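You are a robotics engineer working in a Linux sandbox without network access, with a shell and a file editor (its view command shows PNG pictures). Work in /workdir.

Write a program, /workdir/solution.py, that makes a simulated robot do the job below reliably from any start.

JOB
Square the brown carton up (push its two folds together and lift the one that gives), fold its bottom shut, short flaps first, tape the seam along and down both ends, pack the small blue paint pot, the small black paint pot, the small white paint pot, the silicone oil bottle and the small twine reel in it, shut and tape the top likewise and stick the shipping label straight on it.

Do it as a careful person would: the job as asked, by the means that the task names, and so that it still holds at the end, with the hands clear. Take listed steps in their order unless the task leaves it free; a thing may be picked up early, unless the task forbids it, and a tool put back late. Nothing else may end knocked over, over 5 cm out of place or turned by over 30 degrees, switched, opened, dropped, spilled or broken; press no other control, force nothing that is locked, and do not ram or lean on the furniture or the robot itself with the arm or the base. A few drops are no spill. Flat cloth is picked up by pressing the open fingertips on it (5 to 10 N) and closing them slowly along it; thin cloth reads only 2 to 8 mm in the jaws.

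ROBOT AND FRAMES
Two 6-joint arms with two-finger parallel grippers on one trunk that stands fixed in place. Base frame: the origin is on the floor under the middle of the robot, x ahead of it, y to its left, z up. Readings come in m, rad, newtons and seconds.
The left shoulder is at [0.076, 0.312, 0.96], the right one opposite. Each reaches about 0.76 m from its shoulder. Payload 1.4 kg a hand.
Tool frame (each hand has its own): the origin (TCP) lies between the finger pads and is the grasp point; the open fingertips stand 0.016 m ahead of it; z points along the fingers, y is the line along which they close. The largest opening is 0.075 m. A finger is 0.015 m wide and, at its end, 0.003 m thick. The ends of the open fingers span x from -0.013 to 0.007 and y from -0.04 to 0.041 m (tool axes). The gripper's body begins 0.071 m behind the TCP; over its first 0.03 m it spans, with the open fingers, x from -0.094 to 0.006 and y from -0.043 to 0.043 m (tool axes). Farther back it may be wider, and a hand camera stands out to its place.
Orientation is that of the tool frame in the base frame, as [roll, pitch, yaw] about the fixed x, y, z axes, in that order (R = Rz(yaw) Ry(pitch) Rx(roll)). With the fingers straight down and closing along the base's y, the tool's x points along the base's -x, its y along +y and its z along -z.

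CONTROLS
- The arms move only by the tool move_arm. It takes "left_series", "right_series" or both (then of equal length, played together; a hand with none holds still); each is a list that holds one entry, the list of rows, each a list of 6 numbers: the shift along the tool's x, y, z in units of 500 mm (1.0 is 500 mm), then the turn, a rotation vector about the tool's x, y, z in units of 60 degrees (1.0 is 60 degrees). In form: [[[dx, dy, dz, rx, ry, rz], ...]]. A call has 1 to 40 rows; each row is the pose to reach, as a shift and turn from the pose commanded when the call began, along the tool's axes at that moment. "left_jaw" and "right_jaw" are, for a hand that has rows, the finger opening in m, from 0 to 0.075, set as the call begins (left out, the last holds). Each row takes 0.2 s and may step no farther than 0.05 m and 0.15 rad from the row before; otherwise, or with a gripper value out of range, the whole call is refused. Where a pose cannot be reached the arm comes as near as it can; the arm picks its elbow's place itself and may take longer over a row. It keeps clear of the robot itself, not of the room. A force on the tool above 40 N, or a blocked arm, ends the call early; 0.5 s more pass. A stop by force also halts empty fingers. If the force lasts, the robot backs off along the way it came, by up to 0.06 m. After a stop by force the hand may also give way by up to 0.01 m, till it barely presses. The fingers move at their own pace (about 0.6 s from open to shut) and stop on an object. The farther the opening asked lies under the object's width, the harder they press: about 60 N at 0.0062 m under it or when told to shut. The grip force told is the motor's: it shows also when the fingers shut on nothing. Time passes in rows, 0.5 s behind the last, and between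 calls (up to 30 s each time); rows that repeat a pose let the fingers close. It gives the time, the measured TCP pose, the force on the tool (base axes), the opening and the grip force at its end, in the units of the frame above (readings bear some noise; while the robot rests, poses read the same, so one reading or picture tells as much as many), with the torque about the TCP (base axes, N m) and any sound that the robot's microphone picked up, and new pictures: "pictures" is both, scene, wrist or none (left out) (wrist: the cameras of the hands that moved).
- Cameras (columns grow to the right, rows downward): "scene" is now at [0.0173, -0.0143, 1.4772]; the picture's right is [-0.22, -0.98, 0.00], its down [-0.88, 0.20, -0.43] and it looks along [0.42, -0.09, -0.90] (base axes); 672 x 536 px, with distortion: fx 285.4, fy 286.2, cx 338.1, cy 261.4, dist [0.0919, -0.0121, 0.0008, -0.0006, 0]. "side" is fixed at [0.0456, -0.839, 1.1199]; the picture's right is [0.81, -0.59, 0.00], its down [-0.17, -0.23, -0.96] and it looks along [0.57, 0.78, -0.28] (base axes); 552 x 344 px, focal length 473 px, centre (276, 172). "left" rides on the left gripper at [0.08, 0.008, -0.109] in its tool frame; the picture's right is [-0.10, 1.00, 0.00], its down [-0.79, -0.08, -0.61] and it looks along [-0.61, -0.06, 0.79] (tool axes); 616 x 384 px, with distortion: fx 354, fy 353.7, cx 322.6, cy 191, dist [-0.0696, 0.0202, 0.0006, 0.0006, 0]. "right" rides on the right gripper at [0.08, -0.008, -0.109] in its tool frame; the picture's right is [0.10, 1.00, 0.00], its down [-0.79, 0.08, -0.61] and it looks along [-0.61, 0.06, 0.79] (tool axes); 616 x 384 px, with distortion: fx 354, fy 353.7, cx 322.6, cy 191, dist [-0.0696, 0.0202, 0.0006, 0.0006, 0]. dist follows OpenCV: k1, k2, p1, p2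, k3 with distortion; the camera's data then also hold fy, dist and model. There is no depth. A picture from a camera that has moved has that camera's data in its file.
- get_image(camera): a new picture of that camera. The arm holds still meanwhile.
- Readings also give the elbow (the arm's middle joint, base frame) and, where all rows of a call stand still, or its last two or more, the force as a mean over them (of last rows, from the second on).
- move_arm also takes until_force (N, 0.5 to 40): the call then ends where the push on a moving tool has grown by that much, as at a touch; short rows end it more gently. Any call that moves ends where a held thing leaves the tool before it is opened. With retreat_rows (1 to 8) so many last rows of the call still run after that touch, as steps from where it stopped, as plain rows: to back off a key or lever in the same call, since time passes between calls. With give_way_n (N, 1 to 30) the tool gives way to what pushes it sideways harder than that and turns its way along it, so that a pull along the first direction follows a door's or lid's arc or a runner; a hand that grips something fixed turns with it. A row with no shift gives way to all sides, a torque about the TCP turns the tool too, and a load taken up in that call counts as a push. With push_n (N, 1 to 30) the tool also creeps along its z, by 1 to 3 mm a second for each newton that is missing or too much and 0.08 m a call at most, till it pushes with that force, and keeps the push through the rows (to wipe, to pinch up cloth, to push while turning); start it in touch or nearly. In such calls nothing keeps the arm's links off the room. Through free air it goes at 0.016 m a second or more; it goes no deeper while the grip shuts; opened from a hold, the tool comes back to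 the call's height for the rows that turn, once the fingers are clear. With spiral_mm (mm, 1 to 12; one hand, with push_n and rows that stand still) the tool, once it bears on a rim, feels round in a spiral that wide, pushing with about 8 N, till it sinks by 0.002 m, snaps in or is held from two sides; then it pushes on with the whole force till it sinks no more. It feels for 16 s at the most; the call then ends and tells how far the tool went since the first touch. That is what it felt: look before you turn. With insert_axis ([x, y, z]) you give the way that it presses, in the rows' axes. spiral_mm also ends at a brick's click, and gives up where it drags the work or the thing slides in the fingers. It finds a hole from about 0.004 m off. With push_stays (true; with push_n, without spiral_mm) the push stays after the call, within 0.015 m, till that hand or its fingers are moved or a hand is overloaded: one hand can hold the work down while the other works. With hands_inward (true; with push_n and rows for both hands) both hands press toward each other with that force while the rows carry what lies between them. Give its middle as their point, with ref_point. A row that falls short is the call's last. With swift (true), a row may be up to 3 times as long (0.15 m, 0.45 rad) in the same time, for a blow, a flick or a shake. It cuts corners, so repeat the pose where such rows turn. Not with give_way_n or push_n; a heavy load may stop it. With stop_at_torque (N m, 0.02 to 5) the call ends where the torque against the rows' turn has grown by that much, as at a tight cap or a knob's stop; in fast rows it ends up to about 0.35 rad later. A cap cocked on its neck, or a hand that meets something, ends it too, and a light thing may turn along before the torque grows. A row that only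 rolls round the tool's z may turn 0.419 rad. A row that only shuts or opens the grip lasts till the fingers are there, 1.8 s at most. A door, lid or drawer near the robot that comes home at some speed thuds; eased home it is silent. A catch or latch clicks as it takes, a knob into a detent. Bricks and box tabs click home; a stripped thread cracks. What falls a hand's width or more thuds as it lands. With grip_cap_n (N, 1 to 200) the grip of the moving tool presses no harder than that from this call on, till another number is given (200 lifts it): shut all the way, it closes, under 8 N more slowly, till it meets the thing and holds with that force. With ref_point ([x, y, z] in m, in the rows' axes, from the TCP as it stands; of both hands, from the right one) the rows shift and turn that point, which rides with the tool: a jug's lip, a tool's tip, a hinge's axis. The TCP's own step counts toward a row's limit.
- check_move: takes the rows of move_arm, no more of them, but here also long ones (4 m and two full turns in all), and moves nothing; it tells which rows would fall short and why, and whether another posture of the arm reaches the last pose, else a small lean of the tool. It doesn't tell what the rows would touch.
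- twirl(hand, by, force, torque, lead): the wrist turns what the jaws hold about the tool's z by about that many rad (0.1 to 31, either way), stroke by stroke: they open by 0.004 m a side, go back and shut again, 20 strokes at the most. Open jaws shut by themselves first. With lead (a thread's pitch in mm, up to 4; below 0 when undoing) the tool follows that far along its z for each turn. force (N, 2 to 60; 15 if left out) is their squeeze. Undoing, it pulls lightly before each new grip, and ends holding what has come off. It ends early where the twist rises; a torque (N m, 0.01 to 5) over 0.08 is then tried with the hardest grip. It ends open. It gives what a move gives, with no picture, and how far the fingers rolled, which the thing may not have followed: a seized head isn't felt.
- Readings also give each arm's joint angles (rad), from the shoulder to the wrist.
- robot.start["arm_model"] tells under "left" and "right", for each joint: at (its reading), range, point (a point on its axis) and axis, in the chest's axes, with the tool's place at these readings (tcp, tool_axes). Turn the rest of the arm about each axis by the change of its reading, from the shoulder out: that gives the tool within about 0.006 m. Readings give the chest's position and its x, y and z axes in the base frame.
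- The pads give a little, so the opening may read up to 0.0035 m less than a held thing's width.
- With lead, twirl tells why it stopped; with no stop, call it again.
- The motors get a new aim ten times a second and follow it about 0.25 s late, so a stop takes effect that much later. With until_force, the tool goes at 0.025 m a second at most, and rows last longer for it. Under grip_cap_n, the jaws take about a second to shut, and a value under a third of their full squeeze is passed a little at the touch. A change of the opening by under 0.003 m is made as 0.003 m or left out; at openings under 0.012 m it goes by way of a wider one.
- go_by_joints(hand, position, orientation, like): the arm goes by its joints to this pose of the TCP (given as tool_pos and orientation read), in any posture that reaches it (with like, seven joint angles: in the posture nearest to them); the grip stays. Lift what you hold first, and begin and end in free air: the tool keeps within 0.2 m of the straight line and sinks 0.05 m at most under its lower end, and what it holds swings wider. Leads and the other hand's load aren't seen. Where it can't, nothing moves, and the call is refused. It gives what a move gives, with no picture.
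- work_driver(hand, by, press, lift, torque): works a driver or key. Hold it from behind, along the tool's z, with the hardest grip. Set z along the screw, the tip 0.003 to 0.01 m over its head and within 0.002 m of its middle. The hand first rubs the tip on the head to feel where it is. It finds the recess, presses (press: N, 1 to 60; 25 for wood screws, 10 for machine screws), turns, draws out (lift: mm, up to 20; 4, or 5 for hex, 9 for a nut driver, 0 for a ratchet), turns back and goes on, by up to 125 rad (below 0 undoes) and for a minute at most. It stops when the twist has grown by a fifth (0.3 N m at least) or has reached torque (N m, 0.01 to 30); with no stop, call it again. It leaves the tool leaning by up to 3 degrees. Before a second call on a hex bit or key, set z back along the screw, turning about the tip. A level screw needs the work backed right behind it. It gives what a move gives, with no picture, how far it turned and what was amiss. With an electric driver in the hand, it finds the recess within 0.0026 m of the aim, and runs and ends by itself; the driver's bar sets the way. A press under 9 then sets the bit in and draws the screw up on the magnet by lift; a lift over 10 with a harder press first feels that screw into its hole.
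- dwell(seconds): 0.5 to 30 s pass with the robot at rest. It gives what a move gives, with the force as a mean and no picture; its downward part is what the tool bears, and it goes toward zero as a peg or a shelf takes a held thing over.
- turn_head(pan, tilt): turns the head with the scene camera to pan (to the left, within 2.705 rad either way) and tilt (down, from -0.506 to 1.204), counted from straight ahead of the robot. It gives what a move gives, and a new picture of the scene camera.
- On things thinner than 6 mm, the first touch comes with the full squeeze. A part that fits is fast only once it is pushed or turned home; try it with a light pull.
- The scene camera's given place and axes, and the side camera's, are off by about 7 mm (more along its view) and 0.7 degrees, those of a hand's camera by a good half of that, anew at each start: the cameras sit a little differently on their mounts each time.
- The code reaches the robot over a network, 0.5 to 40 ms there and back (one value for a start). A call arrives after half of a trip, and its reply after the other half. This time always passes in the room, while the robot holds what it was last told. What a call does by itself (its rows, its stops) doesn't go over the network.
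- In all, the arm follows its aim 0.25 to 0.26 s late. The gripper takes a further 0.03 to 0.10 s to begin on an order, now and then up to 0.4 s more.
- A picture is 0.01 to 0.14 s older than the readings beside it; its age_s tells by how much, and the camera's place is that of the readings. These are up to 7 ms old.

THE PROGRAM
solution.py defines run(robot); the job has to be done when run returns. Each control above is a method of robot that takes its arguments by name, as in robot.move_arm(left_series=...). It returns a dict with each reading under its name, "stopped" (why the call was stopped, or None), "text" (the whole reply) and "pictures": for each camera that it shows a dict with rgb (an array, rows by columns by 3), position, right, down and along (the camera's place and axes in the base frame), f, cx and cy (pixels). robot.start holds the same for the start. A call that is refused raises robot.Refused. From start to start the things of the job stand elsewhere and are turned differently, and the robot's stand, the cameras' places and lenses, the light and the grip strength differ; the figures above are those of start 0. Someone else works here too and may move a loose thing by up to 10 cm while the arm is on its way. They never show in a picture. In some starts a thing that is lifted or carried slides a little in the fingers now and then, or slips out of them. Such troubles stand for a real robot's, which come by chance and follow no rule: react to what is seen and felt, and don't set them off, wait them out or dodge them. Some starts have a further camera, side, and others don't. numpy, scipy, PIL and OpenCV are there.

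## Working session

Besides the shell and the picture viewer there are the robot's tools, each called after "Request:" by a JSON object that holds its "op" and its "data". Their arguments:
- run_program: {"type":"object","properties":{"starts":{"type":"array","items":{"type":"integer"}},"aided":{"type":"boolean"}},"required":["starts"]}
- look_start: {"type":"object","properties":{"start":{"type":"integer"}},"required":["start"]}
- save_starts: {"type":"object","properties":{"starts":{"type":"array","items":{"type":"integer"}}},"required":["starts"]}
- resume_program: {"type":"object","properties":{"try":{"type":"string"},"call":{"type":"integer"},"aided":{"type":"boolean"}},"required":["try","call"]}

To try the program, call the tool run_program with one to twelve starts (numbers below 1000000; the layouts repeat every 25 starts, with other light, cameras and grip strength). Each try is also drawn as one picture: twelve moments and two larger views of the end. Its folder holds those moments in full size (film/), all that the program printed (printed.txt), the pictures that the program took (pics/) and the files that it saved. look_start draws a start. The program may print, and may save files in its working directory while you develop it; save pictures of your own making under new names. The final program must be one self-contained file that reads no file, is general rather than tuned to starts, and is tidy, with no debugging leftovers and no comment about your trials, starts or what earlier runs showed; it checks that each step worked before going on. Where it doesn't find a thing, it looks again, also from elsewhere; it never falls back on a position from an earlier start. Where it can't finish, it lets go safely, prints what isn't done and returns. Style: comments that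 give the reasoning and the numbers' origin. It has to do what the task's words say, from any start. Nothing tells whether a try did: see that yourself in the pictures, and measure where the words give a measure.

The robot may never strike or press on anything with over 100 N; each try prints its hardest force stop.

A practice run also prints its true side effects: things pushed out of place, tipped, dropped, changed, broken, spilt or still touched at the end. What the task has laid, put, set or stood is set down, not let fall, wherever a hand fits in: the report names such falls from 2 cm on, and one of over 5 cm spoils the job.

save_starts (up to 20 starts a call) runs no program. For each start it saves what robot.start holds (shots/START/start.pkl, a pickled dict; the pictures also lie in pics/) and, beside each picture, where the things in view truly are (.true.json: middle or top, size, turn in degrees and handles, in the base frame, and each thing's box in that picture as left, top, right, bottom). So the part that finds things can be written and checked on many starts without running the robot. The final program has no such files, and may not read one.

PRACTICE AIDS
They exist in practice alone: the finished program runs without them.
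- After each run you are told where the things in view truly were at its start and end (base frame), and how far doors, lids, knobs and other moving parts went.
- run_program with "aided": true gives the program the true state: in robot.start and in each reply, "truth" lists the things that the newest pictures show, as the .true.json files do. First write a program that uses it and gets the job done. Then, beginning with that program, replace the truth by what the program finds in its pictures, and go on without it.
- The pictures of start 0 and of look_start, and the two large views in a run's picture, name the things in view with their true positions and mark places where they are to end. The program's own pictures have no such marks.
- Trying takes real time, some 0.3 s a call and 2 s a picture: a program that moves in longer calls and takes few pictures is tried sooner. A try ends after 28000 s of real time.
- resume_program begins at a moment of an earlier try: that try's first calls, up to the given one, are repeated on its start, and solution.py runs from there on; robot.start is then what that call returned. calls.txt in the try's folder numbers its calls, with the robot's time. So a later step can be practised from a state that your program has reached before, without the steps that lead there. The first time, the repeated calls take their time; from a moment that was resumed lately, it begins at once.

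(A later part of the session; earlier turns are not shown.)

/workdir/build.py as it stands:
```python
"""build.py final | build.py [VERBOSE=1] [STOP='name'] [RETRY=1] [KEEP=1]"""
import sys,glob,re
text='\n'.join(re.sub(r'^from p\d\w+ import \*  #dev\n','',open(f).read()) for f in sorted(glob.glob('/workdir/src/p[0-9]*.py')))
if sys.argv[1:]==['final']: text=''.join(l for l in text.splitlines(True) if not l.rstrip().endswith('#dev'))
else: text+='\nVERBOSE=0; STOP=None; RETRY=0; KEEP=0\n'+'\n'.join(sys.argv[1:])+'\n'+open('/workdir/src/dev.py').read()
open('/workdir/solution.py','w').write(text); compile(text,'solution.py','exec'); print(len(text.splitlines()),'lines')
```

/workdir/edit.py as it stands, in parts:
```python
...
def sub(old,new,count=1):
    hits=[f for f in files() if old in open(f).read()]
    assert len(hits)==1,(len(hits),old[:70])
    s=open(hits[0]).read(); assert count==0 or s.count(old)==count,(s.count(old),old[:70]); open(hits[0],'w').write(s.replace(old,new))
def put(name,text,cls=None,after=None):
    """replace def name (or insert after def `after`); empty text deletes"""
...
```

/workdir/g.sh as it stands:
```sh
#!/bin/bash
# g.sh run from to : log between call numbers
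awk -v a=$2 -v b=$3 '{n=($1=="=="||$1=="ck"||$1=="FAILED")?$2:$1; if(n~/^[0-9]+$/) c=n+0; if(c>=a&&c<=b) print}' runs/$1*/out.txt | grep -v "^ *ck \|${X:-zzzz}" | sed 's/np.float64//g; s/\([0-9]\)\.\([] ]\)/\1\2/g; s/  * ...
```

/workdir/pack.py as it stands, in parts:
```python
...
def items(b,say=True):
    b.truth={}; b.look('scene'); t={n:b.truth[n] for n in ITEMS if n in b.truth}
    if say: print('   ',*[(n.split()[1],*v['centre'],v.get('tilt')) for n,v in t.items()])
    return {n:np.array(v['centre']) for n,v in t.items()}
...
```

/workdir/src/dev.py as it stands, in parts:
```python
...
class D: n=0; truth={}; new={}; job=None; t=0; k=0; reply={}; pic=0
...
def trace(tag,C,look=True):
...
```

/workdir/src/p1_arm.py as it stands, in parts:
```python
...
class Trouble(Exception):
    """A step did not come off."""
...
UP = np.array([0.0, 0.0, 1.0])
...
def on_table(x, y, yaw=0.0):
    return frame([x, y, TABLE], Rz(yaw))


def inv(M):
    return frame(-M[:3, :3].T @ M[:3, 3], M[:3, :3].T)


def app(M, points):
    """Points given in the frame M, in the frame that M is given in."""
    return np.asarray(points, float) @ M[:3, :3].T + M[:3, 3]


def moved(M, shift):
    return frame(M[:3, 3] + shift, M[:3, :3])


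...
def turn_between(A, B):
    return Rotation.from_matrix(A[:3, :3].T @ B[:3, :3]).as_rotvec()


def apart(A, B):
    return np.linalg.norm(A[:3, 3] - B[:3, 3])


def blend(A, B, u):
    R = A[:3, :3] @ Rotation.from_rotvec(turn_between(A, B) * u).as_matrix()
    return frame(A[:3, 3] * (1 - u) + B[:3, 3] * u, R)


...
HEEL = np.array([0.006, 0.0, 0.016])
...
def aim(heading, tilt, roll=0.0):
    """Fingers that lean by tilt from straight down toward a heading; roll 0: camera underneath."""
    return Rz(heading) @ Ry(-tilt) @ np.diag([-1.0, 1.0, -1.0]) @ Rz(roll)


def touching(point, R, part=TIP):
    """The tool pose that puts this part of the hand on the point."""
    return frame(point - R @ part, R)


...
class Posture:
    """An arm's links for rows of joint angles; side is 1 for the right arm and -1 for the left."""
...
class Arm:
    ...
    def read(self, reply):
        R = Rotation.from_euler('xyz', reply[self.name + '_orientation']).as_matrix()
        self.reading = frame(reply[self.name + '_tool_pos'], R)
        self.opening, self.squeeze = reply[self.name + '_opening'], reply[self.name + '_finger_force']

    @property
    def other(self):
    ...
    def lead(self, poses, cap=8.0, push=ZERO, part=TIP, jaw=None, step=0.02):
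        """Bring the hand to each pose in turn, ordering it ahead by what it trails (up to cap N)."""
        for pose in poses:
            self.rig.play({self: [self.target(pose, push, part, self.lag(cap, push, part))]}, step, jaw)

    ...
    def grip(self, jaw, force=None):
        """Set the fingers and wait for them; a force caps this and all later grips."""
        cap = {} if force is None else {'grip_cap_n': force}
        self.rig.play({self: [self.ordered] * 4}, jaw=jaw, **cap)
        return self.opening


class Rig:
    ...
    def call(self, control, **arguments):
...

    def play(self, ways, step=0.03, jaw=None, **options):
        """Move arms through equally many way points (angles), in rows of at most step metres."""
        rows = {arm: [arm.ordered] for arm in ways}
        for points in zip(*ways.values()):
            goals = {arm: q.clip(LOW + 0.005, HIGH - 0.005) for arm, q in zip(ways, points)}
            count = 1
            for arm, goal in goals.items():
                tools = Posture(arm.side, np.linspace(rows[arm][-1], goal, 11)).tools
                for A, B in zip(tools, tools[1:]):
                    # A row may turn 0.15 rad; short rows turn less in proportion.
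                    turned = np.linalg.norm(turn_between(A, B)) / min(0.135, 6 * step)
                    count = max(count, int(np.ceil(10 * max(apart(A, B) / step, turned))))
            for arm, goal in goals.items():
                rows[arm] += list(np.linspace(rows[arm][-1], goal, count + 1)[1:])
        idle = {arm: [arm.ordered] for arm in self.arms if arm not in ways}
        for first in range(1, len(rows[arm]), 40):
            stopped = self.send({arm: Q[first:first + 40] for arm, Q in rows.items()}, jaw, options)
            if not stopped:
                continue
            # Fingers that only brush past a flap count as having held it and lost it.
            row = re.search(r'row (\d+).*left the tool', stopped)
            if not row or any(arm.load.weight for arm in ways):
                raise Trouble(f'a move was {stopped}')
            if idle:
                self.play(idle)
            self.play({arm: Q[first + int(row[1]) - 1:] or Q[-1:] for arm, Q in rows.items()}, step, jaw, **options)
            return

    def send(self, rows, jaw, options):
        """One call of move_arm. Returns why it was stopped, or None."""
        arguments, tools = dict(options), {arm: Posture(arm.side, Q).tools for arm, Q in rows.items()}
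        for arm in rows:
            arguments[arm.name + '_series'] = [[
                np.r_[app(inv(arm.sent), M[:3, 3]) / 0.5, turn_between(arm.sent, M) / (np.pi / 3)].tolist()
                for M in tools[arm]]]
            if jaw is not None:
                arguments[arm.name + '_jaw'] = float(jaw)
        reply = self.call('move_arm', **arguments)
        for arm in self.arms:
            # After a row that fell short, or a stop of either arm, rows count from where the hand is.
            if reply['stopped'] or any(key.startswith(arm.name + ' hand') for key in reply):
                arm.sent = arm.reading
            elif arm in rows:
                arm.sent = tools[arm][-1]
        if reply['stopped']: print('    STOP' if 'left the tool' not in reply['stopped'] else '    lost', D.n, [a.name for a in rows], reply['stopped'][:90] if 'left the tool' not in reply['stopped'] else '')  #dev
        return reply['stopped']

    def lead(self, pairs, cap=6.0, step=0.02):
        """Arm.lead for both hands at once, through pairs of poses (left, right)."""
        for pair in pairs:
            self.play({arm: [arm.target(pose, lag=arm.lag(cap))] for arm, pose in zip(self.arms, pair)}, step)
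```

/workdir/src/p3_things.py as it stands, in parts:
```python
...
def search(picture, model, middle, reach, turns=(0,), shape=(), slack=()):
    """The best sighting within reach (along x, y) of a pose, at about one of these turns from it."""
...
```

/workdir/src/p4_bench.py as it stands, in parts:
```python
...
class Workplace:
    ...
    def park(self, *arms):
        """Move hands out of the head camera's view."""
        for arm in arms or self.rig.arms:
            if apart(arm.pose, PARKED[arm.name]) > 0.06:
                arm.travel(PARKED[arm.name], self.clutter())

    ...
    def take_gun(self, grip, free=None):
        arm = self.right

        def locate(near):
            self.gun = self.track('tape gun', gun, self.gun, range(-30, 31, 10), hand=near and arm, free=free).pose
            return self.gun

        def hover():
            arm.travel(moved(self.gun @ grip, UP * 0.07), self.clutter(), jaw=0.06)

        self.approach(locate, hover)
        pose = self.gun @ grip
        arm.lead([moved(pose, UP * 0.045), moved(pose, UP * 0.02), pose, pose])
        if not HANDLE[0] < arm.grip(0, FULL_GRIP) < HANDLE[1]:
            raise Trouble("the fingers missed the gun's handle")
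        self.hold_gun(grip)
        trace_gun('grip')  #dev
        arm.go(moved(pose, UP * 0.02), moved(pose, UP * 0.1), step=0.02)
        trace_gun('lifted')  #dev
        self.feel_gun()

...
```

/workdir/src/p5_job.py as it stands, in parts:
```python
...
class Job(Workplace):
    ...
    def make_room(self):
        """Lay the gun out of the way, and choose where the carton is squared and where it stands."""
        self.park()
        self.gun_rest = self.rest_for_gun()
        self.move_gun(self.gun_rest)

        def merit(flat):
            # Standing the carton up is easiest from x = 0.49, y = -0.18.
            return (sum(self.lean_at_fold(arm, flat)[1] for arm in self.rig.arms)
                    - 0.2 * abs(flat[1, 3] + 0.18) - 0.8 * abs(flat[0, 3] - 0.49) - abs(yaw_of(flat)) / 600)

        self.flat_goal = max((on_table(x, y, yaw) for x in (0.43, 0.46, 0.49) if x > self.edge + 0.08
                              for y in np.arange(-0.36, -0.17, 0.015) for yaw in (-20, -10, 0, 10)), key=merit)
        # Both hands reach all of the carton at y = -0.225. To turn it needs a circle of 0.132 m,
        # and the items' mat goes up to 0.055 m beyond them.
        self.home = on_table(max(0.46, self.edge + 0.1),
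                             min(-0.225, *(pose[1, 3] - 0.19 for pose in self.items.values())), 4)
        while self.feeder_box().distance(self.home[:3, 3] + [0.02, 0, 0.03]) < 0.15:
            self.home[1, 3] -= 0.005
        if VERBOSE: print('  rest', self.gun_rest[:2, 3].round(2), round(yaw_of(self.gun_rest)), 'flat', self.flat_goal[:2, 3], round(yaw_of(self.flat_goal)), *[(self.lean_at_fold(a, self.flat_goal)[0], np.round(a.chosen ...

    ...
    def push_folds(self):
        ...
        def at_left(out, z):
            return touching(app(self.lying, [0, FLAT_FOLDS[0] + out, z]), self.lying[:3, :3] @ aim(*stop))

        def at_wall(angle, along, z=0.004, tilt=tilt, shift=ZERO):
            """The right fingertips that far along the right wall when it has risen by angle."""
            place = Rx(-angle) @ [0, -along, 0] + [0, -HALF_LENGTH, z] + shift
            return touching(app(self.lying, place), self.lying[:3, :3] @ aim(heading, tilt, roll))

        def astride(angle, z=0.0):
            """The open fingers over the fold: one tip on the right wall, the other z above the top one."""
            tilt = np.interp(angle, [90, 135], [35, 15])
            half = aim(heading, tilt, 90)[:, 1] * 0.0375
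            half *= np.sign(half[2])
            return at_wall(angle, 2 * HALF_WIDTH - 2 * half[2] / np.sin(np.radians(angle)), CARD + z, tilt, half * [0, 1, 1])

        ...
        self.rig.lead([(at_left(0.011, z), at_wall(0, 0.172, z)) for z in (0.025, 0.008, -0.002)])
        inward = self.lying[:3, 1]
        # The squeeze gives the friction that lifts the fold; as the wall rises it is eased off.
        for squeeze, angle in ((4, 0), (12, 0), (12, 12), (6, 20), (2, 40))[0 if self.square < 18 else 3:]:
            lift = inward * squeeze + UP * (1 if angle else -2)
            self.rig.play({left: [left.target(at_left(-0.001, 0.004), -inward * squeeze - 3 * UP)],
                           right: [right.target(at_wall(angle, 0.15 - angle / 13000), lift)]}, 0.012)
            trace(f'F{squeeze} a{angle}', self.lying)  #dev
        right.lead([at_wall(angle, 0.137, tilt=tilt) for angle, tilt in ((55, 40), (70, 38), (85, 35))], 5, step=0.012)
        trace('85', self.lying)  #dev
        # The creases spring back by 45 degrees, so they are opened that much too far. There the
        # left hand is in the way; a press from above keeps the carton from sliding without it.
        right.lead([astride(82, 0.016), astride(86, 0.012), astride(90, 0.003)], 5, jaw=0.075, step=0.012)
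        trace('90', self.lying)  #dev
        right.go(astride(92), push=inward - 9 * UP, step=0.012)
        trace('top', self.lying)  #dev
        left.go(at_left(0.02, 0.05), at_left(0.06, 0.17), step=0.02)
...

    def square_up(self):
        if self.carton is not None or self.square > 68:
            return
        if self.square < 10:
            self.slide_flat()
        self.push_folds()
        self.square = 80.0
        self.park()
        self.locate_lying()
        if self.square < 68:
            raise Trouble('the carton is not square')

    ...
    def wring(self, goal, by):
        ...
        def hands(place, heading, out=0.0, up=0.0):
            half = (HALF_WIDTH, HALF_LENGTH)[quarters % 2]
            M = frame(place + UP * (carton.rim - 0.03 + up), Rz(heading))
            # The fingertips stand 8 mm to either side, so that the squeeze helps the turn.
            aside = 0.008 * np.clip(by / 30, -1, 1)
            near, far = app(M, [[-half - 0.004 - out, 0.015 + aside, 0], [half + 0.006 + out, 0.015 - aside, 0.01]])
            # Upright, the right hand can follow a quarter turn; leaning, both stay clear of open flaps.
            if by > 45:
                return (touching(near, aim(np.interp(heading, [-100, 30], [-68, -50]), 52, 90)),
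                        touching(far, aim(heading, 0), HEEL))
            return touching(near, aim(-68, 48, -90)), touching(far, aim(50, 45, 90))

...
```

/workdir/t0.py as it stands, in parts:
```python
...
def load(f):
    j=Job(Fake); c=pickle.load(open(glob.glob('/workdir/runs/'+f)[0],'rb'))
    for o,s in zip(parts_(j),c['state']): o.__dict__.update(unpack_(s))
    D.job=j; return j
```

```bash
cd /workdir; cat > /tmp/e.py <<'E'
from edit import *
sub('''    def play(self, ways, step=0.03, jaw=None, **options):''','''    def play(self, ways, step=0.03, jaw=None, patience=2, **options):''')
sub('''            row = re.search(r'row (\\d+).*left the tool', stopped)
            if not row or any(arm.load.weight for arm in ways):
                raise Trouble(f'a move was {stopped}')
            if idle:
                self.play(idle)
            self.play({arm: Q[first + int(row[1]) - 1:] or Q[-1:] for arm, Q in rows.items()}, step, jaw, **options)
            return
''','''            brushed = 'left the tool' in stopped and not any(arm.load.weight for arm in ways)
            row = re.search(r'row (\\d+)', stopped)
            if not row or not (brushed or 'short by' in stopped and patience):
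                raise Trouble(f'a move ended early: {stopped}')
            if brushed and idle:
                self.play(idle)
            rest = {arm: Q[first + int(row[1]) - brushed:] for arm, Q in rows.items()}
            if rest[arm]:
                self.play(rest, step, jaw, patience - (not brushed), **options)
            return
''')
put('send','''
    def send(self, rows, jaw, options):
        """One call of move_arm. Returns why it ended early, or None."""
        arguments = dict(options)
        tools = {arm: [arm.sent, *Posture(arm.side, Q).tools] for arm, Q in rows.items()}
        for arm in rows:
            arguments[arm.name + '_series'] = [[
                np.r_[app(inv(arm.sent), M[:3, 3]) / 0.5, turn_between(arm.sent, M) / (np.pi / 3)].tolist()
                for M in tools[arm][1:]]]
            if jaw is not None:
                arguments[arm.name + '_jaw'] = float(jaw)
        reply = self.call('move_arm', **arguments)
        if reply['stopped']:
            # After a stop of either arm, the rows of both count from where the hands are.
            for arm in self.arms:
                arm.sent = arm.reading
            print('    STOP' if 'left the tool' not in reply['stopped'] else '    lost', D.n, [a.name for a in rows], reply['stopped'][:90] if 'left the tool' not in reply['stopped'] else '')  #dev
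            return reply['stopped']
        short = {arm: re.search(r'row (\\d+).*short by ([\\d.]+) m and ([\\d.]+) rad', str(text))
                 for arm in rows for key, text in reply.items() if key.startswith(arm.name + ' hand')}
        short = {arm: found for arm, found in short.items() if found}
        for arm in rows:
            # A row that falls short is the call's last, for both arms.
            last = min([int(found[1]) for found in short.values()] + [len(rows[arm])])
            before, arm.sent = tools[arm][last - 1:last + 1]
            if arm in short:
                missing = max(float(short[arm][2]) / (apart(before, arm.sent) + 0.002),
                              float(short[arm][3]) / (np.linalg.norm(turn_between(before, arm.sent)) + 0.02))
                self.order_anew(arm, blend(arm.sent, before, min(1.5 * missing, 1)))
        return next((found[0] for found in short.values()), None)

    def order_anew(self, arm, tool):
        """The robot does not tell where it aims after a row fell short, so it is given a pose outright."""
        arm.sent = tool
        try:
            self.call('go_by_joints', hand=arm.name, position=tool[:3, 3].tolist(), like=arm.joints,
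                      orientation=Rotation.from_matrix(tool[:3, :3]).as_euler('xyz').tolist())
        except Trouble as why:
            print(f'The {arm.name} arm may aim some millimetres off: {why}.')
''','Rig')
sub('''        self.opening, self.squeeze = reply[self.name + '_opening'], reply[self.name + '_finger_force']
''','''        self.opening, self.squeeze = reply[self.name + '_opening'], reply[self.name + '_finger_force']
        self.joints = list(reply[self.name + '_joint angles'])
''')
sub('''                return (touching(near, aim(np.interp(heading, [-100, 30], [-68, -50]), 52, 90)),
                        touching(far, aim(heading, 0), HEEL))''','''                share = np.interp(heading, [-100, 30], [0, 1])
                return touching(near, aim(-68 + 8 * share, 52 + 10 * share, 90)), touching(far, aim(heading, 0), HEEL)''')
sub('''        self.flat_goal = max((on_table(x, y, yaw) for x in (0.43, 0.46, 0.49) if x > self.edge + 0.08
                              for y in np.arange(-0.36, -0.17, 0.015) for yaw in (-20, -10, 0, 10)), key=merit)
''','''        places = [on_table(x, y, yaw) for x in (0.43, 0.46, 0.49) if x > self.edge + 0.08
                  for y in np.arange(-0.36, -0.17, 0.015) for yaw in (-20, -10, 0, 10)]
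        # The fingertips need the bench under them at both folds.
        self.flat_goal = max(places, key=lambda flat: merit(flat) + 20 * min(
            0, *(app(flat, [0, y, 0])[0] - self.edge - 0.04 for y in FLAT_FOLDS)))
''')
sub('''        arm.lead([moved(pose, UP * 0.045), moved(pose, UP * 0.02), pose, pose])''','''        arm.lead([moved(pose, UP * z) for z in (0.045, 0.025, 0.01, 0, 0)], step=0.012)''')
E
PYTHONPATH=. python /tmp/e.py; grep -n "chosen\|joints" src/p1_arm.py | head -20; python build.py VERBOSE=2 "STOP='stand it up'"; W=230 ./g.sh 105_start27 0 130 | tail -60
```

```text
248:        """How that part of the hand moves with each joint; times a force: the joints' torques."""
277:    """How far the joints stay from the ends of their ranges."""
336:        self.joints = list(reply[self.name + '_joint angles'])
368:        """How far the joints give under the load and when the part pushes with that force."""
389:        """How far the joints trail the order, scaled down to what a force of cap newtons would do."""
420:        The merit is 0 with 0.12 rad to spare in the joints and 15 mm of room, and falls below that.
424:        joints = spare(q).reshape(len(options), -1).min(1)
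426:        merits = 1.5 * (joints - 0.12).clip(None, 0) + 12 * (room - 0.015).clip(None, 0)
428:        self.chosen = joints[merits.argmax()], room[merits.argmax()]  #dev
552:            self.call('go_by_joints', hand=arm.name, position=tool[:3, 3].tolist(), like=arm.joints,
2488 lines
== 0 t0 (0s) find the things
 4 see flat carton [0.494 -0.284] -1 1.00 0.95 0.6 e [-2 2] -1 
 calibration 0.93 [6 -1 2] [1.4 0.7 -0.9 0.4 -0.5 -4.9 0 -0.5 1 1.7 4.2 -2.1]
 37 see tape gun [0.441 -0.702] -2 1.00 0.84 1.3 e 
 37 see label [0.627 -0.082] 1 0.61 0.59 1.2 e [-9 -14 0] -1 
 37 see blue paint pot [0.485 0.069] 0 1.00 0.79 1.8 e [-15 -14] 0 
 37 see black paint pot [0.48 -0.007] 0 1.00 0.76 1.8 e [-16 -12] 0 
 37 see white paint pot [0.481 -0.086] -1 1.00 0.89 1.8 e [-11 -13] 0 
 37 see oil bottle [0.411 0.043] 0 0.93 0.60 1.7 e [-7 -11] 0 
 37 see twine reel [0.402 -0.047] 0 1.00 0.80 1.0 e [-12 -11] 0 
== 37 t82 (99s) make room
 39 see tape gun [0.44 -0.702] -2 1.00 0.84 1.3 e 
 41 UNSURE tape gun [0.441 -0.704] -1 0.50 0.63 0.7 e [-22 -12 0] -1 
 42 see tape gun [0.44 -0.702] -2 1.00 0.82 1.4 e [-23 -10 0] -2 
 56 see tape gun [0.3 -0.767] 10 0.99 0.85 1.3 e 
 rest [0.3 -0.77] 10 flat [0.43 -0.33] -20 ((-60, 42, 90), array([0.162, 0.015])) ((53, 45, 90), array([0.663, 0.015])) home [0.46 -0.276]
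== 56 t118 (134s) square the carton up
 57 C [0.479 -0.299] -1 [2] 1.00 0.95 0.6 e [-17 -13] -1 
 58 C [0.479 -0.299] -1 [2] 1.00 0.95 0.6 e [-17 -13] -1 
 60 C [0.479 -0.299] -2 [2] 1.00 0.68 0.6 e [-17 -13] -2 lw=2
 67 C [0.439 -0.348] -26 [2] 0.96 0.93 0.6 e [-17 -12] 0 
 68 C [0.439 -0.348] -27 [2] 0.95 0.93 0.6 e [-17 -12] -1 
 70 C [0.439 -0.348] -27 [2] 0.97 0.63 0.7 e [-17 -12] -1 lw=2
 77 C [0.434 -0.343] -26 [2] 0.98 0.94 0.6 e [-17 -12] -1 
 leans (-45, 42, 90) -0.05 [0.318 0.023] 62 45 90 [0.558 0.026]
 78 C [0.434 -0.342] -26 [2] 0.98 0.94 0.6 e [-17 -11] -1 
 81 C [0.435 -0.343] -26 [2] 0.98 0.88 0.6 e [-16 -12] -1 lw=2
 85 F4 a0 l [-2 104 7] o0 F[4 2 3] r [-6 -261 -9] o8 F[-2 -6 -1]
 DEV 86 left 101mm 16deg [0.1 0.02 -0.01 -0.05 -0.2 -0.02] 7 
 86 F12 a0 l [-2 107 5] o0 F[4 15 3] r [-6 -264 -9] o7 F[-6 -12 -0]
 DEV 87 left 102mm 17deg [0.1 0.02 -0.01 -0.05 -0.2 -0.02] 4 
 87 F12 a12 l [-2 107 5] o0 F[3 14 4] r [-5 -260 32] o7 F[-6 -12 1]
 88 F6 a20 l [-1 106 7] o0 F[3 6 4] r [-3 -255 50] o8 F[-4 -8 -0]
 89 F2 a40 l [2 110 7] o0 F[2 2 4] r [4 -237 97] o8 F[-2 -5 1]
 92 85 l [13 138 5] o0 F[2 6 3] r [14 -131 154] o8 F[-5 -11 9]
 95 90 l [-11 96 1] o0 F[-0 1 2] r [2 -79 146] o75 F[-0 -2 1]
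 96 top l [-11 96 1] o0 F[-0 1 4] r [-18 -88 114] o75 F[-1 -0 0]
 99 over r [-4 5 83] o75 F[-2 -1 0]
 100 off r [-3 -89 208] o75 F[0 0 -1]
 102 UNSURE carton [0.436 -0.341] -28 [80] 0.16 0.41 3.2 e [-88 -138] 2 
 102 UNSURE carton [0.404 -0.23] 3 [78] 0.15 0.57 3.1 e [-120 -27] 33 
 103 UNSURE carton [0.405 -0.231] 4 [78] 0.15 0.56 3.1 e [-119 -28] 34 
 105 UNSURE carton [0.406 -0.235] 6 [80] 0.14 0.56 3.0 e [-118 -32] 36 
 107 UNSURE carton [0.403 -0.223] 5 [80] 0.14 0.56 3.6 e [-121 -20] 35 
Could not square the carton up: the carton is not to be seen.
FAILED 107 ['square_up:1661', 'locate_lying:1228', 'track:1209', 'find:1198']
 111 C [0.51 -0.216] -31 [2] 0.98 0.94 0.7 e [-14 -13] -1 
 upright 0.64 1.43
 112 C [0.51 -0.215] -32 [2] 0.98 0.94 0.6 e [-14 -12] -2 
 113 C [0.51 -0.215] -32 [2] 0.98 0.94 0.6 e [-14 -12] -2 
 115 C [0.511 -0.215] -32 [2] 0.97 0.76 0.7 e [-13 -12] -2 lw=2
 122 C [0.424 -0.318] -11 [2] 0.97 0.94 0.7 e [-14 -12] -1 
 123 C [0.423 -0.318] -11 [2] 0.97 0.94 0.7 e [-15 -12] -1 
 125 C [0.423 -0.318] -11 [2] 0.97 0.65 0.8 e [-15 -12] -1 fb=1 lw=2
```

Request:
{"op": "resume_program", "data": {"try": "runs/105_start27", "call": 56, "aided": true}}

```text
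start 27: the program ran to its end; ended at 203 s after 61 calls; force stops 0; side effects: none; picture: runs/109_start27/film.png
truly, at the start (base frame, m): brown carton middle [0.496, -0.286, 0.742], turned -90.0 degrees; small blue paint pot middle [0.5, 0.083, 0.776], turned -101.0 degrees; brown carton inside top [0.452, -0.286, 0.821], turned -90.0 degrees; small black paint pot middle [0.496, 0.005, 0.776], turned -93.0 degrees; small white paint pot middle [0.492, -0.073, 0.776], turned -85.0 degrees; silicone oil bottle middle [0.418, 0.054, 0.783], turned -93.0 degrees; small twine reel middle [0.414, -0.036, 0.772], turned 87.0 degrees; shipping label middle [0.636, -0.068, 0.815], turned -88.0 degrees; brown carton left bottom flap middle [0.41, -0.258, 0.748], turned to 0.0 degrees (shut 90.0, open 0.0); brown carton front bottom flap middle [0.406, -0.286, 0.742], turned to 0.0 degrees (shut 90.0, open 0.0); brown carton left wall middle [0.496, -0.259, 0.748], turned to 2.0 degrees (shut 90.0, open 0.0); brown carton back bottom flap middle [0.405, -0.441, 0.751], turned to 0.0 degrees (shut 90.0, open 0.0); brown carton right bottom flap middle [0.409, -0.468, 0.744], turned to -0.0 degrees (shut 90.0, open 0.0); brown carton left top flap middle [0.582, -0.259, 0.748], turned to 0.0 degrees (shut 90.0, open 0.0); brown carton back wall middle [0.495, -0.441, 0.751], turned to 178.0 degrees (shut 90.0, open 0.0); brown carton front top flap middle [0.586, -0.287, 0.742], turned to 0.0 degrees (shut 90.0, open 0.0)
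truly, at the end (base frame, m): small blue paint pot middle [0.5, 0.083, 0.776], turned -101.0 degrees; brown carton inside top [0.489, -0.185, 0.825], turned -122.0 degrees; small black paint pot middle [0.496, 0.005, 0.776], turned -93.0 degrees; small white paint pot middle [0.513, -0.037, 0.776], turned -97.0 degrees; silicone oil bottle middle [0.418, 0.054, 0.783], turned -93.0 degrees; small twine reel middle [0.414, -0.036, 0.772], turned 87.0 degrees; shipping label middle [0.636, -0.068, 0.815], turned -88.0 degrees
truly, parts that move: brown carton left bottom flap turns from 90 (shut) to 0 (open) degrees: 0 at the start, 0 to 0 on the way, 0 at the end; brown carton front bottom flap turns from 90 (shut) to 0 (open) degrees: 0 at the start, 0 to 0.6 on the way, 0.6 at the end; brown carton left wall turns from 90 (shut) to 0 (open) degrees: 2 at the start, 2 to 2 on the way, 2 at the end; brown carton back bottom flap turns from 90 (shut) to 0 (open) degrees: 0 at the start, 0 to 0.3 on the way, 0.3 at the end; brown carton right bottom flap turns from 90 (shut) to 0 (open) degrees: -0 at the start, -0 to 0.4 on the way, 0.1 at the end; brown carton left top flap turns from 90 (shut) to 0 (open) degrees: 0 at the start, 0 to 0 on the way, 0 at the end; brown carton back wall turns from 90 (shut) to 0 (open) degrees: 178 at the start, 178 to 178 on the way, 178 at the end; brown carton front top flap turns from 90 (shut) to 0 (open) degrees: 0 at the start, 0 to 0.6 on the way, 0.1 at the end
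```

```bash
cd /workdir; W=230 ./g.sh 109 0 130 | tail -30
```

```text
== 56 t118 (0s) square the carton up
 57 C [0.479 -0.299] -1 [2] 1.00 0.95 0.6 e [-17 -13] -1 
 58 C [0.479 -0.299] -1 [2] 1.00 0.95 0.6 e [-17 -13] -1 
 60 C [0.479 -0.299] -2 [2] 1.00 0.69 0.6 e [-17 -13] -2 lw=2
 67 C [0.44 -0.347] -26 [2] 0.97 0.93 0.6 e [-17 -12] 0 
 68 C [0.441 -0.347] -26 [2] 0.96 0.93 0.6 e [-16 -12] 0 
 70 C [0.441 -0.347] -26 [2] 0.99 0.64 0.7 e [-16 -12] 0 lw=2
 77 C [0.432 -0.339] -25 [2] 0.99 0.94 0.6 e [-17 -12] 0 
 leans (-45, 42, 90) -0.05 [0.331 0.027] 62 45 90 [0.549 0.023]
 78 C [0.432 -0.339] -25 [2] 0.98 0.94 0.6 e [-17 -12] 0 
 81 C [0.433 -0.339] -25 [2] 0.99 0.88 0.6 e [-16 -12] 0 lw=2
 86 F4 a0 l [-1 103 6] o0 F[0 6 3] r [-5 -262 -9] o8 F[-2 -7 -1] lw=2 c[0.447 -0.328 0.742] t0
 88 F12 a0 l [-1 106 5] o0 F[3 14 3] r [-6 -264 -10] o7 F[-7 -13 -1] lw=2 c[0.447 -0.327 0.742] t0
 DEV 89 left 101mm 17deg [0.1 0.02 -0.02 -0.04 -0.21 -0.02] 4 
 90 F12 a12 l [-1 107 5] o0 F[4 12 4] r [-5 -259 33] o7 F[-7 -13 0] lw=2 c[0.447 -0.327 0.755] t7
 92 F6 a20 l [-0 106 6] o0 F[2 6 5] r [-2 -254 52] o8 F[-4 -7 1] lw=2 c[0.449 -0.326 0.76] t10
 94 F2 a40 l [1 108 6] o0 F[2 2 4] r [5 -238 98] o8 F[-2 -8 1] lw=2 c[0.454 -0.322 0.773] t18
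 98 85 l [8 134 1] o0 F[3 5 3] r [12 -130 156] o8 F[-5 -11 8] lw=2 c[0.477 -0.286 0.808] t40
 102 90 l [-2 112 1] o0 F[1 2 2] r [0 -80 140] o75 F[1 -2 0] lw=2 c[0.47 -0.288 0.824] t53
 104 top l [-2 112 1] o0 F[1 0 3] r [-16 -88 113] o75 F[0 -0 0] lw=2 c[0.468 -0.292 0.821] t50
 108 over r [-7 3 85] o75 F[-3 0 0] lw=2 c[0.547 -0.183 0.813] t42
 110 off r [-3 -89 208] o75 F[0 0 -1] c[0.529 -0.206 0.745] t2
 112 UNSURE carton [0.438 -0.34] -29 [80] 0.14 0.41 4.2 e [-91 -134] 3 
 112 UNSURE carton [0.411 -0.23] 4 [79] 0.16 0.57 4.4 e [-118 -24] 36 
 113 UNSURE carton [0.412 -0.23] 3 [79] 0.15 0.57 3.9 e [-117 -24] 35 
 115 UNSURE carton [0.409 -0.237] 5 [81] 0.15 0.57 3.3 e [-120 -31] 37 
 117 UNSURE carton [0.406 -0.23] 5 [82] 0.14 0.57 4.4 e [-123 -24] 37 
Could not square the carton up: the carton is not to be seen.
FAILED 117 ['square_up:1688', 'locate_lying:1252', 'track:1233', 'find:1222']
GAVE UP
```

```bash
cd /workdir; grep -h -A5 "F4 a0.*lw=" runs/*/out.txt | sed 's/  */ /g; s/\. / /g; s/\.]/]/g' | grep -v DEV | cut -c1-150 | tail -70
```

```text
 76 F4 a0 l [ -6 107 -0] o0 F[-2 5 2] r [ 1 -274 5] o8 F[ 1 -11 2] lw=2 c[ 0.513 -0.208 0.742] t0
 78 F12 a0 l [ -6 112 -3] o0 F[-3 14 3] r [ 1 -275 2] o7 F[ -0 -12 0] lw=2 c[ 0.513 -0.208 0.742] t0
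 80 F12 a12 l [ -6 112 -3] o0 F[-1 14 3] r [ 6 -270 38] o8 F[ 1 -15 2] lw=15 c[ 0.514 -0.207 0.742] t0
 82 F6 a20 l [ -5 110 -1] o0 F[-2 7 4] r [ 3 -262 56] o8 F[ 2 -9 1] lw=21 c[ 0.514 -0.206 0.742] t0
 84 F3 a40 l [ -4 109 1] o0 F[-1 4 3] r [ 7 -232 103] o8 F[ 2 -7 0] lw=42 c[ 0.515 -0.206 0.742] t0
 86 F1 a65 l [ -5 108 0] o0 F[-1 3 3] r [ 11 -176 144] o8 F[ 2 -4 2] lw=68 c[ 0.516 -0.207 0.742] t0
--
 76 F4 a0 l [ -6 107 -0] o0 F[-2 5 2] r [ 1 -274 5] o8 F[ 2 -9 3] lw=2
 78 F12 a0 l [ -7 112 -3] o0 F[-4 15 4] r [ 2 -275 2] o7 F[ 0 -14 1] lw=2
 80 F12 a12 l [ -7 111 -3] o0 F[-3 15 3] r [ 4 -270 38] o8 F[ 2 -15 1] lw=15
 82 F6 a20 l [ -6 108 -1] o0 F[-1 5 3] r [ 5 -262 58] o8 F[ 3 -10 1] lw=22
 84 F2 a40 l [ -6 106 0] o0 F[-1 3 2] r [ 7 -234 103] o8 F[-0 -4 2] lw=42 c[ 0.512 -0.207 0.742] t0
 88 85 l [ -6 106 0] o0 F[-2 4 1] r [ 9 -126 156] o8 F[ 0 -5 10] lb=9 lw=88
--
 86 F4 a0 l [ -1 103 6] o0 F[0 6 3] r [ -5 -262 -9] o8 F[-2 -7 -1] lw=2 c[ 0.447 -0.328 0.742] t0
 88 F12 a0 l [ -1 106 5] o0 F[ 3 14 3] r [ -6 -264 -10] o7 F[ -7 -13 -1] lw=2 c[ 0.447 -0.327 0.742] t0
 90 F12 a12 l [ -1 107 5] o0 F[ 4 12 4] r [ -5 -259 33] o7 F[ -7 -13 0] lw=2 c[ 0.447 -0.327 0.755] t7
 92 F6 a20 l [ -0 106 6] o0 F[2 6 5] r [ -2 -254 52] o8 F[-4 -7 1] lw=2 c[ 0.449 -0.326 0.76 ] t10
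 94 F2 a40 l [ 1 108 6] o0 F[2 2 4] r [ 5 -238 98] o8 F[-2 -8 1] lw=2 c[ 0.454 -0.322 0.773] t18
```

```bash
cd /workdir; for r in 105_start26 105_start30 105_start32 105_start27; do echo $r; grep -h -A12 "F4 a0" runs/$r/out.txt | sed 's/  */ /g; s/\. / /g; s/\.]/]/g; s/\[ /[/g' | grep " F[0-9]* a\| 85 l\| 90 l\| top \| over " | cut -c1-150; done
```

```text
105_start26
 84 F4 a0 l [-6 108 0] o0 F[-2 6 3] r [-1 -274 7] o8 F[-1 -10 5]
 85 F12 a0 l [-6 109 -2] o0 F[-3 15 3] r [0 -275 5] o7 F[-1 -15 2]
 86 F12 a12 l [-6 109 -1] o0 F[-2 16 3] r [7 -272 32] o7 F[-1 -14 2]
 87 F6 a20 l [-6 109 -0] o0 F[-1 8 4] r [6 -266 52] o7 F[1 -10 -1]
 88 F2 a40 l [-5 109 1] o0 F[0 2 3] r [10 -237 99] o8 F[0 -8 2]
 91 85 l [-5 109 1] o0 F[-2 2 4] r [7 -108 158] o8 F[2 -2 8]
 94 90 l [-5 109 1] o0 F[-2 4 3] r [5 -86 138] o75 F[1 -4 0]
 95 top l [-5 109 1] o0 F[-2 2 3] r [-6 -83 121] o75 F[-1 -1 5]
 98 over r [-6 13 99] o75 F[-4 -3 9]
105_start30
 84 F4 a0 l [-9 103 -2] o0 F[-1 4 3] r [1 -274 10] o8 F[0 -9 6]
 85 F12 a0 l [-10 107 -4] o0 F[-1 13 4] r [3 -275 8] o8 F[1 -18 6]
 86 F12 a12 l [-9 107 -4] o0 F[-2 14 5] r [7 -272 33] o7 F[-0 -15 2]
 87 F6 a20 l [-8 105 -2] o0 F[-1 8 4] r [4 -266 49] o8 F[-0 -9 1]
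 88 F2 a40 l [-7 108 -2] o0 F[-0 2 4] r [7 -236 99] o8 F[1 -7 1]
 91 85 l [-6 108 -3] o0 F[-0 4 1] r [4 -121 159] o8 F[-1 -5 11]
 94 90 l [-7 108 -2] o0 F[-3 5 5] r [-2 -83 140] o75 F[3 -5 2]
 95 top l [-7 108 -2] o0 F[-2 4 3] r [-8 -90 116] o75 F[1 -3 2]
 98 over r [-25 -24 111] o74 F[-7 -12 15]
105_start32
 84 F4 a0 l [-7 101 2] o0 F[-1 3 1] r [1 -274 10] o7 F[-2 -7 5]
 85 F12 a0 l [-7 105 -1] o0 F[0 12 5] r [4 -276 9] o7 F[0 -17 3]
 86 F12 a12 l [-7 105 -1] o0 F[-2 14 5] r [7 -272 35] o7 F[2 -17 0]
 87 F6 a20 l [-6 103 1] o0 F[-2 8 5] r [4 -266 52] o7 F[1 -10 0]
 88 F2 a40 l [-5 105 0] o0 F[-2 4 5] r [6 -236 100] o7 F[2 -7 1]
 91 85 l [-4 106 0] o0 F[0 4 3] r [5 -122 161] o8 F[0 -6 11]
 94 90 l [-4 106 0] o0 F[-2 5 4] r [-3 -82 142] o75 F[4 -4 1]
 95 top l [-4 106 0] o0 F[0 2 0] r [-5 -78 138] o75 F[-1 -2 9]
 98 over r [-14 -22 119] o74 F[-6 -12 18]
105_start27
 85 F4 a0 l [-2 104 7] o0 F[4 2 3] r [-6 -261 -9] o8 F[-2 -6 -1]
 86 F12 a0 l [-2 107 5] o0 F[4 15 3] r [-6 -264 -9] o7 F[-6 -12 -0]
 87 F12 a12 l [-2 107 5] o0 F[3 14 4] r [-5 -260 32] o7 F[-6 -12 1]
 88 F6 a20 l [-1 106 7] o0 F[3 6 4] r [-3 -255 50] o8 F[-4 -8 -0]
 89 F2 a40 l [2 110 7] o0 F[2 2 4] r [4 -237 97] o8 F[-2 -5 1]
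 92 85 l [13 138 5] o0 F[2 6 3] r [14 -131 154] o8 F[-5 -11 9]
 95 90 l [-11 96 1] o0 F[-0 1 2] r [2 -79 146] o75 F[-0 -2 1]
 96 top l [-11 96 1] o0 F[-0 1 4] r [-18 -88 114] o75 F[-1 -0 0]
 99 over r [-4 5 83] o75 F[-2 -1 0]
 150 F4 a0 l [-6 103 1] o0 F[0 4 4] r [-1 -272 7] o7 F[-4 -5 4]
 151 F12 a0 l [-7 107 -0] o0 F[4 12 3] r [0 -274 5] o7 F[-5 -13 2]
 152 F12 a12 l [-6 107 -1] o0 F[3 14 3] r [4 -269 35] o7 F[-4 -13 2]
 153 F6 a20 l [-3 109 0] o0 F[1 9 3] r [4 -259 54] o7 F[-3 -8 -0]
 154 F2 a40 l [0 113 1] o0 F[-1 6 3] r [10 -241 103] o7 F[-1 -7 1]
 157 85 l [-0 113 1] o0 F[2 6 3] r [13 -128 153] o8 F[-2 -5 9]
 160 90 l [-0 113 1] o0 F[-1 6 4] r [1 -86 145] o75 F[2 -5 1]
 161 top l [-0 113 1] o0 F[-1 5 3] r [-8 -94 122] o75 F[1 -2 4]
 164 over r [-12 -1 102] o75 F[-5 -4 11]
```

```bash
cd /workdir; grep "^==" runs/105_start30/out.txt runs/105_start26/out.txt | grep square; cat > /tmp/e.py <<'E'
from edit import *
s=open('src/p5_job.py').read()
a=s.index("        right.lead([at_wall(angle, 0.137, tilt=tilt)"); b=s.index("    def square_up(self):")
s=s[:a]+'''        way = [at_wall(angle, 0.15, tilt=tilt) for angle, tilt in ((55, 40), (70, 38), (85, 35))]
        right.lead(way, 5, step=0.012)
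        trace('85', self.lying)  #dev
        # If it has only tilted up, the folds are still 0.365 m apart instead of 0.27 m.
        if np.linalg.norm(app(left.pose, TIP) - app(right.pose, TIP)) > 0.305:
            right.go(*[at_wall(angle, 0.16) for angle in (55, 30, 5)], step=0.015)
            raise Trouble('the carton has tilted instead of opening')
        # The creases spring back by 45 degrees, so they are opened that much too far. There the
        # left hand is in the way; a press from above keeps the carton from sliding without it.
        right.lead([astride(82, 0.016), astride(86, 0.012), astride(90, 0.003)], 5, jaw=0.075, step=0.012)
        trace('90', self.lying)  #dev
        right.go(astride(92), push=inward - 9 * UP, step=0.012)
        trace('top', self.lying)  #dev
        left.go(at_left(0.02, 0.05), at_left(0.06, 0.17), step=0.02)
        self.park(left)
        trace('free', self.lying)  #dev
        right.go(*map(astride, (105, 120, 135)), push=-9 * UP, step=0.012)
        trace('over', self.lying)  #dev
        # On the way back 4 N balance the creases' spring, which would else shoot the carton aside.
        right.go(*map(astride, (125, 110)), push=-4 * UP, step=0.015)
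        trace('back', self.lying)  #dev
        right.go(*map(astride, (95, 85)), push=-4 * UP, step=0.015)
        trace('back', self.lying)  #dev
        right.go(astride(80, 0.02), astride(80, 0.08), step=0.015)
        trace('off', self.lying)  #dev

'''+s[b:]
open('src/p5_job.py','w').write(s)
E
PYTHONPATH=. python /tmp/e.py; python build.py VERBOSE=2 "STOP='stand it up'"
```

```text
runs/105_start30/out.txt:== 55 t119 (131s) square the carton up
runs/105_start26/out.txt:== 55 t118 (132s) square the carton up
2499 lines
```

Request:
{"op": "resume_program", "data": {"try": "runs/105_start30", "call": 56, "aided": true}}

```text
start 30: the program ran to its end; ended at 124 s after 0 calls; force stops 0; side effects: none; picture: runs/110_start30/film.png
truly, at the start (base frame, m): brown carton middle [0.443, -0.266, 0.742], turned -87.0 degrees; small blue paint pot middle [0.355, 0.064, 0.776], turned 73.0 degrees; brown carton inside top [0.398, -0.268, 0.821], turned -87.0 degrees; small black paint pot middle [0.368, 0.141, 0.776], turned 81.0 degrees; small white paint pot middle [0.381, 0.218, 0.776], turned 89.0 degrees; silicone oil bottle middle [0.44, 0.084, 0.783], turned 81.0 degrees; small twine reel middle [0.454, 0.173, 0.772], turned -99.0 degrees; shipping label middle [0.616, 0.057, 0.815], turned -97.0 degrees; brown carton left bottom flap middle [0.355, -0.243, 0.748], turned to 0.0 degrees (shut 90.0, open 0.0); brown carton front bottom flap middle [0.353, -0.271, 0.742], turned to 0.0 degrees (shut 90.0, open 0.0); brown carton left wall middle [0.441, -0.238, 0.748], turned to 2.0 degrees (shut 90.0, open 0.0); brown carton left top flap middle [0.527, -0.233, 0.748], turned to 0.0 degrees (shut 90.0, open 0.0); brown carton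 front top flap middle [0.533, -0.261, 0.742], turned to 0.0 degrees (shut 90.0, open 0.0); brown carton back bottom flap middle [0.362, -0.426, 0.751], turned to 0.0 degrees (shut 90.0, open 0.0); brown carton back wall middle [0.452, -0.421, 0.751], turned to 178.0 degrees (shut 90.0, open 0.0); brown carton right bottom flap middle [0.367, -0.453, 0.744], turned to -0.0 degrees (shut 90.0, open 0.0)
truly, at the end (base frame, m): small blue paint pot middle [0.355, 0.064, 0.776], turned 73.0 degrees; brown carton inside top [0.398, -0.268, 0.821], turned -87.0 degrees; small black paint pot middle [0.368, 0.141, 0.776], turned 81.0 degrees; small white paint pot middle [0.381, 0.218, 0.776], turned 89.0 degrees; silicone oil bottle middle [0.44, 0.084, 0.783], turned 81.0 degrees; small twine reel middle [0.454, 0.173, 0.772], turned -99.0 degrees; shipping label middle [0.616, 0.057, 0.815], turned -97.0 degrees; red tape gun middle [0.323, -0.728, 0.769], turned 0.0 degrees
truly, parts that move: brown carton left bottom flap turns from 90 (shut) to 0 (open) degrees: 0 at the start, 0 to 0 on the way, 0 at the end; brown carton front bottom flap turns from 90 (shut) to 0 (open) degrees: 0 at the start, 0 to 0 on the way, 0 at the end; brown carton left wall turns from 90 (shut) to 0 (open) degrees: 2 at the start, 2 to 2 on the way, 2 at the end; brown carton left top flap turns from 90 (shut) to 0 (open) degrees: 0 at the start, 0 to 0 on the way, 0 at the end; brown carton front top flap turns from 90 (shut) to 0 (open) degrees: 0 at the start, 0 to 0 on the way, 0 at the end; brown carton back bottom flap turns from 90 (shut) to 0 (open) degrees: 0 at the start, 0 to 0 on the way, 0 at the end; brown carton back wall turns from 90 (shut) to 0 (open) degrees: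 178 at the start, 178 to 178 on the way, 178 at the end; brown carton right bottom flap turns from 90 (shut) to 0 (open) degrees: -0 at the start, -0 to -0 on the way, -0 at the end
```

```bash
cd /workdir; W=230 ./g.sh 110 0 130 | tail -22
```

```text
NO CHECKPOINT
```

Request:
{"op": "resume_program", "data": {"try": "runs/105_start30", "call": 55, "aided": true}}

```text
start 30: the program ran to its end; ended at 206 s after 61 calls; force stops 0; side effects: none; picture: runs/111_start30/film.png
truly, at the start (base frame, m): brown carton middle [0.443, -0.266, 0.742], turned -87.0 degrees; small blue paint pot middle [0.355, 0.064, 0.776], turned 73.0 degrees; brown carton inside top [0.398, -0.268, 0.821], turned -87.0 degrees; small black paint pot middle [0.368, 0.141, 0.776], turned 81.0 degrees; small white paint pot middle [0.381, 0.218, 0.776], turned 89.0 degrees; silicone oil bottle middle [0.44, 0.084, 0.783], turned 81.0 degrees; small twine reel middle [0.454, 0.173, 0.772], turned -99.0 degrees; shipping label middle [0.616, 0.057, 0.815], turned -97.0 degrees; brown carton left bottom flap middle [0.355, -0.243, 0.748], turned to 0.0 degrees (shut 90.0, open 0.0); brown carton front bottom flap middle [0.353, -0.271, 0.742], turned to 0.0 degrees (shut 90.0, open 0.0); brown carton left wall middle [0.441, -0.238, 0.748], turned to 2.0 degrees (shut 90.0, open 0.0); brown carton left top flap middle [0.527, -0.233, 0.748], turned to 0.0 degrees (shut 90.0, open 0.0); brown carton front top flap middle [0.533, -0.261, 0.742], turned to 0.0 degrees (shut 90.0, open 0.0); brown carton back bottom flap middle [0.362, -0.426, 0.751], turned to 0.0 degrees (shut 90.0, open 0.0); brown carton back wall middle [0.452, -0.421, 0.751], turned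 to 178.0 degrees (shut 90.0, open 0.0); brown carton right bottom flap middle [0.367, -0.453, 0.744], turned to -0.0 degrees (shut 90.0, open 0.0)
truly, at the end (base frame, m): brown carton middle [0.552, -0.177, 0.742], turned -87.0 degrees; small blue paint pot middle [0.355, 0.064, 0.776], turned 73.0 degrees; brown carton inside top [0.507, -0.18, 0.821], turned -87.0 degrees; small black paint pot middle [0.368, 0.141, 0.776], turned 81.0 degrees; small white paint pot middle [0.381, 0.218, 0.776], turned 89.0 degrees; silicone oil bottle middle [0.44, 0.084, 0.783], turned 81.0 degrees; small twine reel middle [0.454, 0.173, 0.772], turned -99.0 degrees; shipping label middle [0.616, 0.057, 0.815], turned -97.0 degrees; red tape gun middle [0.323, -0.728, 0.769], turned 0.0 degrees
truly, parts that move: brown carton left bottom flap turns from 90 (shut) to 0 (open) degrees: 0 at the start, 0 to 13.8 on the way, 1.3 at the end; brown carton front bottom flap turns from 90 (shut) to 0 (open) degrees: 0 at the start, 0 to 3.6 on the way, 1.3 at the end; brown carton left wall turns from 90 (shut) to 0 (open) degrees: 2 at the start, 2 to 129.5 on the way, 122.5 at the end; brown carton left top flap turns from 90 (shut) to 0 (open) degrees: 0 at the start, 0 to 0 on the way, -0 at the end; brown carton front top flap turns from 90 (shut) to 0 (open) degrees: 0 at the start, 0 to 0.9 on the way, 0.9 at the end; brown carton back bottom flap turns from 90 (shut) to 0 (open) degrees: 0 at the start, -1.1 to 0 on the way, -0.9 at the end; brown carton back wall turns from 90 (shut) to 0 (open) degrees: 178 at the start, 45 to 178 on the way, 91.5 at the end; brown carton right bottom flap turns from 90 (shut) to 0 (open) degrees: -0 at the start, -0.8 to 0.5 on the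 way, -0.8 at the end
```

```bash
cd /workdir; W=230 ./g.sh 111 0 130 | tail -22
```

```text
 67 C [0.499 -0.193] -1 [2] 1.00 0.95 0.6 e [-7 -3] 0 
 69 C [0.499 -0.193] -1 [2] 1.00 0.72 0.6 e [-7 -3] 0 lw=2
 76 C [0.492 -0.187] 0 [2] 1.00 0.95 0.5 e [-7 -2] -1 
 leans (-60, 42, 90) -0.02 [0.236 0.028] 62 45 90 [0.328 0.053]
 77 C [0.492 -0.187] 1 [2] 1.00 0.95 0.5 e [-7 -2] 0 
 80 C [0.492 -0.188] 1 [2] 1.00 0.91 0.5 e [-7 -3] 0 lw=2
 85 F4 a0 l [-8 103 -1] o0 F[-1 5 2] r [-0 -274 10] o8 F[-2 -9 6] lw=2 c[0.498 -0.188 0.742] t0
 87 F12 a0 l [-8 107 -3] o0 F[-1 13 4] r [2 -275 8] o8 F[-2 -15 4] lw=2 c[0.498 -0.187 0.742] t0
 89 F12 a12 l [-8 107 -4] o0 F[-1 14 4] r [5 -272 33] o7 F[0 -15 0] lw=12 c[0.499 -0.187 0.742] t0
 91 F6 a20 l [-7 105 -2] o0 F[-2 8 4] r [5 -265 52] o8 F[1 -10 1] lw=18 c[0.5 -0.187 0.742] t0
 93 F2 a40 l [-6 107 -2] o0 F[-0 3 3] r [7 -236 99] o8 F[2 -6 1] lw=38 c[0.502 -0.184 0.742] t0
 97 85 l [-6 107 -2] o0 F[-0 4 2] r [2 -126 159] o8 F[2 -5 8] lb=14 lw=86 c[0.5 -0.186 0.742] t0
 101 90 l [-6 107 -2] o0 F[-2 4 4] r [-2 -83 140] o75 F[5 -6 1] fb=1 lb=3 lw=125 c[0.546 -0.214 0.769] t5
 103 top l [-6 107 -2] o0 F[-1 2 2] r [-6 -91 115] o75 F[1 -2 1] bb=-1 fb=1 lb=4 lw=130 c[0.542 -0.21 0.75] t4
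 106 free r [-9 -81 117] o75 F[1 -1 2] c[0.542 -0.197 0.742] t0
 108 over r [-20 -29 111] o74 F[-6 -10 15] fb=4 lb=2 c[0.551 -0.177 0.745] t4
 110 back r [-12 -39 110] o75 F[-0 -0 -0] fb=2 lb=1 c[0.551 -0.177 0.743] t2
 112 back r [-4 -82 128] o75 F[2 1 2] fb=1 bt=-1 c[0.552 -0.178 0.742] t0
 114 off r [-1 -96 202] o75 F[-0 0 -2] fb=1 lb=1 bt=-1 c[0.552 -0.177 0.742] t0
 116 UNSURE carton [0.493 -0.181] 4 [83] 0.17 0.55 6.1 e [-59 -4] 1 
 116 C [0.543 -0.178] 4 [87] 0.94 0.83 0.8 e [-9 -1] 1 
== 116 t206 (89s) stand it up
```

```bash
cd /workdir; cat > /tmp/e.py <<'E'
from edit import *
sub('''        right.lead([astride(82, 0.016), astride(86, 0.012), astride(90, 0.003)], 5, jaw=0.075, step=0.012)
''','''        # The upper finger must not bear on the top as it opens, or it drags that along.
        right.go(moved(right.pose, UP * 0.002), push=2 * inward, step=0.012)
        trace('eased', self.lying)  #dev
        right.grip(0.075)
        trace('open', self.lying)  #dev
        right.lead([astride(82, 0.018), astride(86, 0.014), astride(90, 0.005)], 4, step=0.012)
''')
E
PYTHONPATH=. python /tmp/e.py; python build.py VERBOSE=2 "STOP='stand it up'"
```

```text
2504 lines
```

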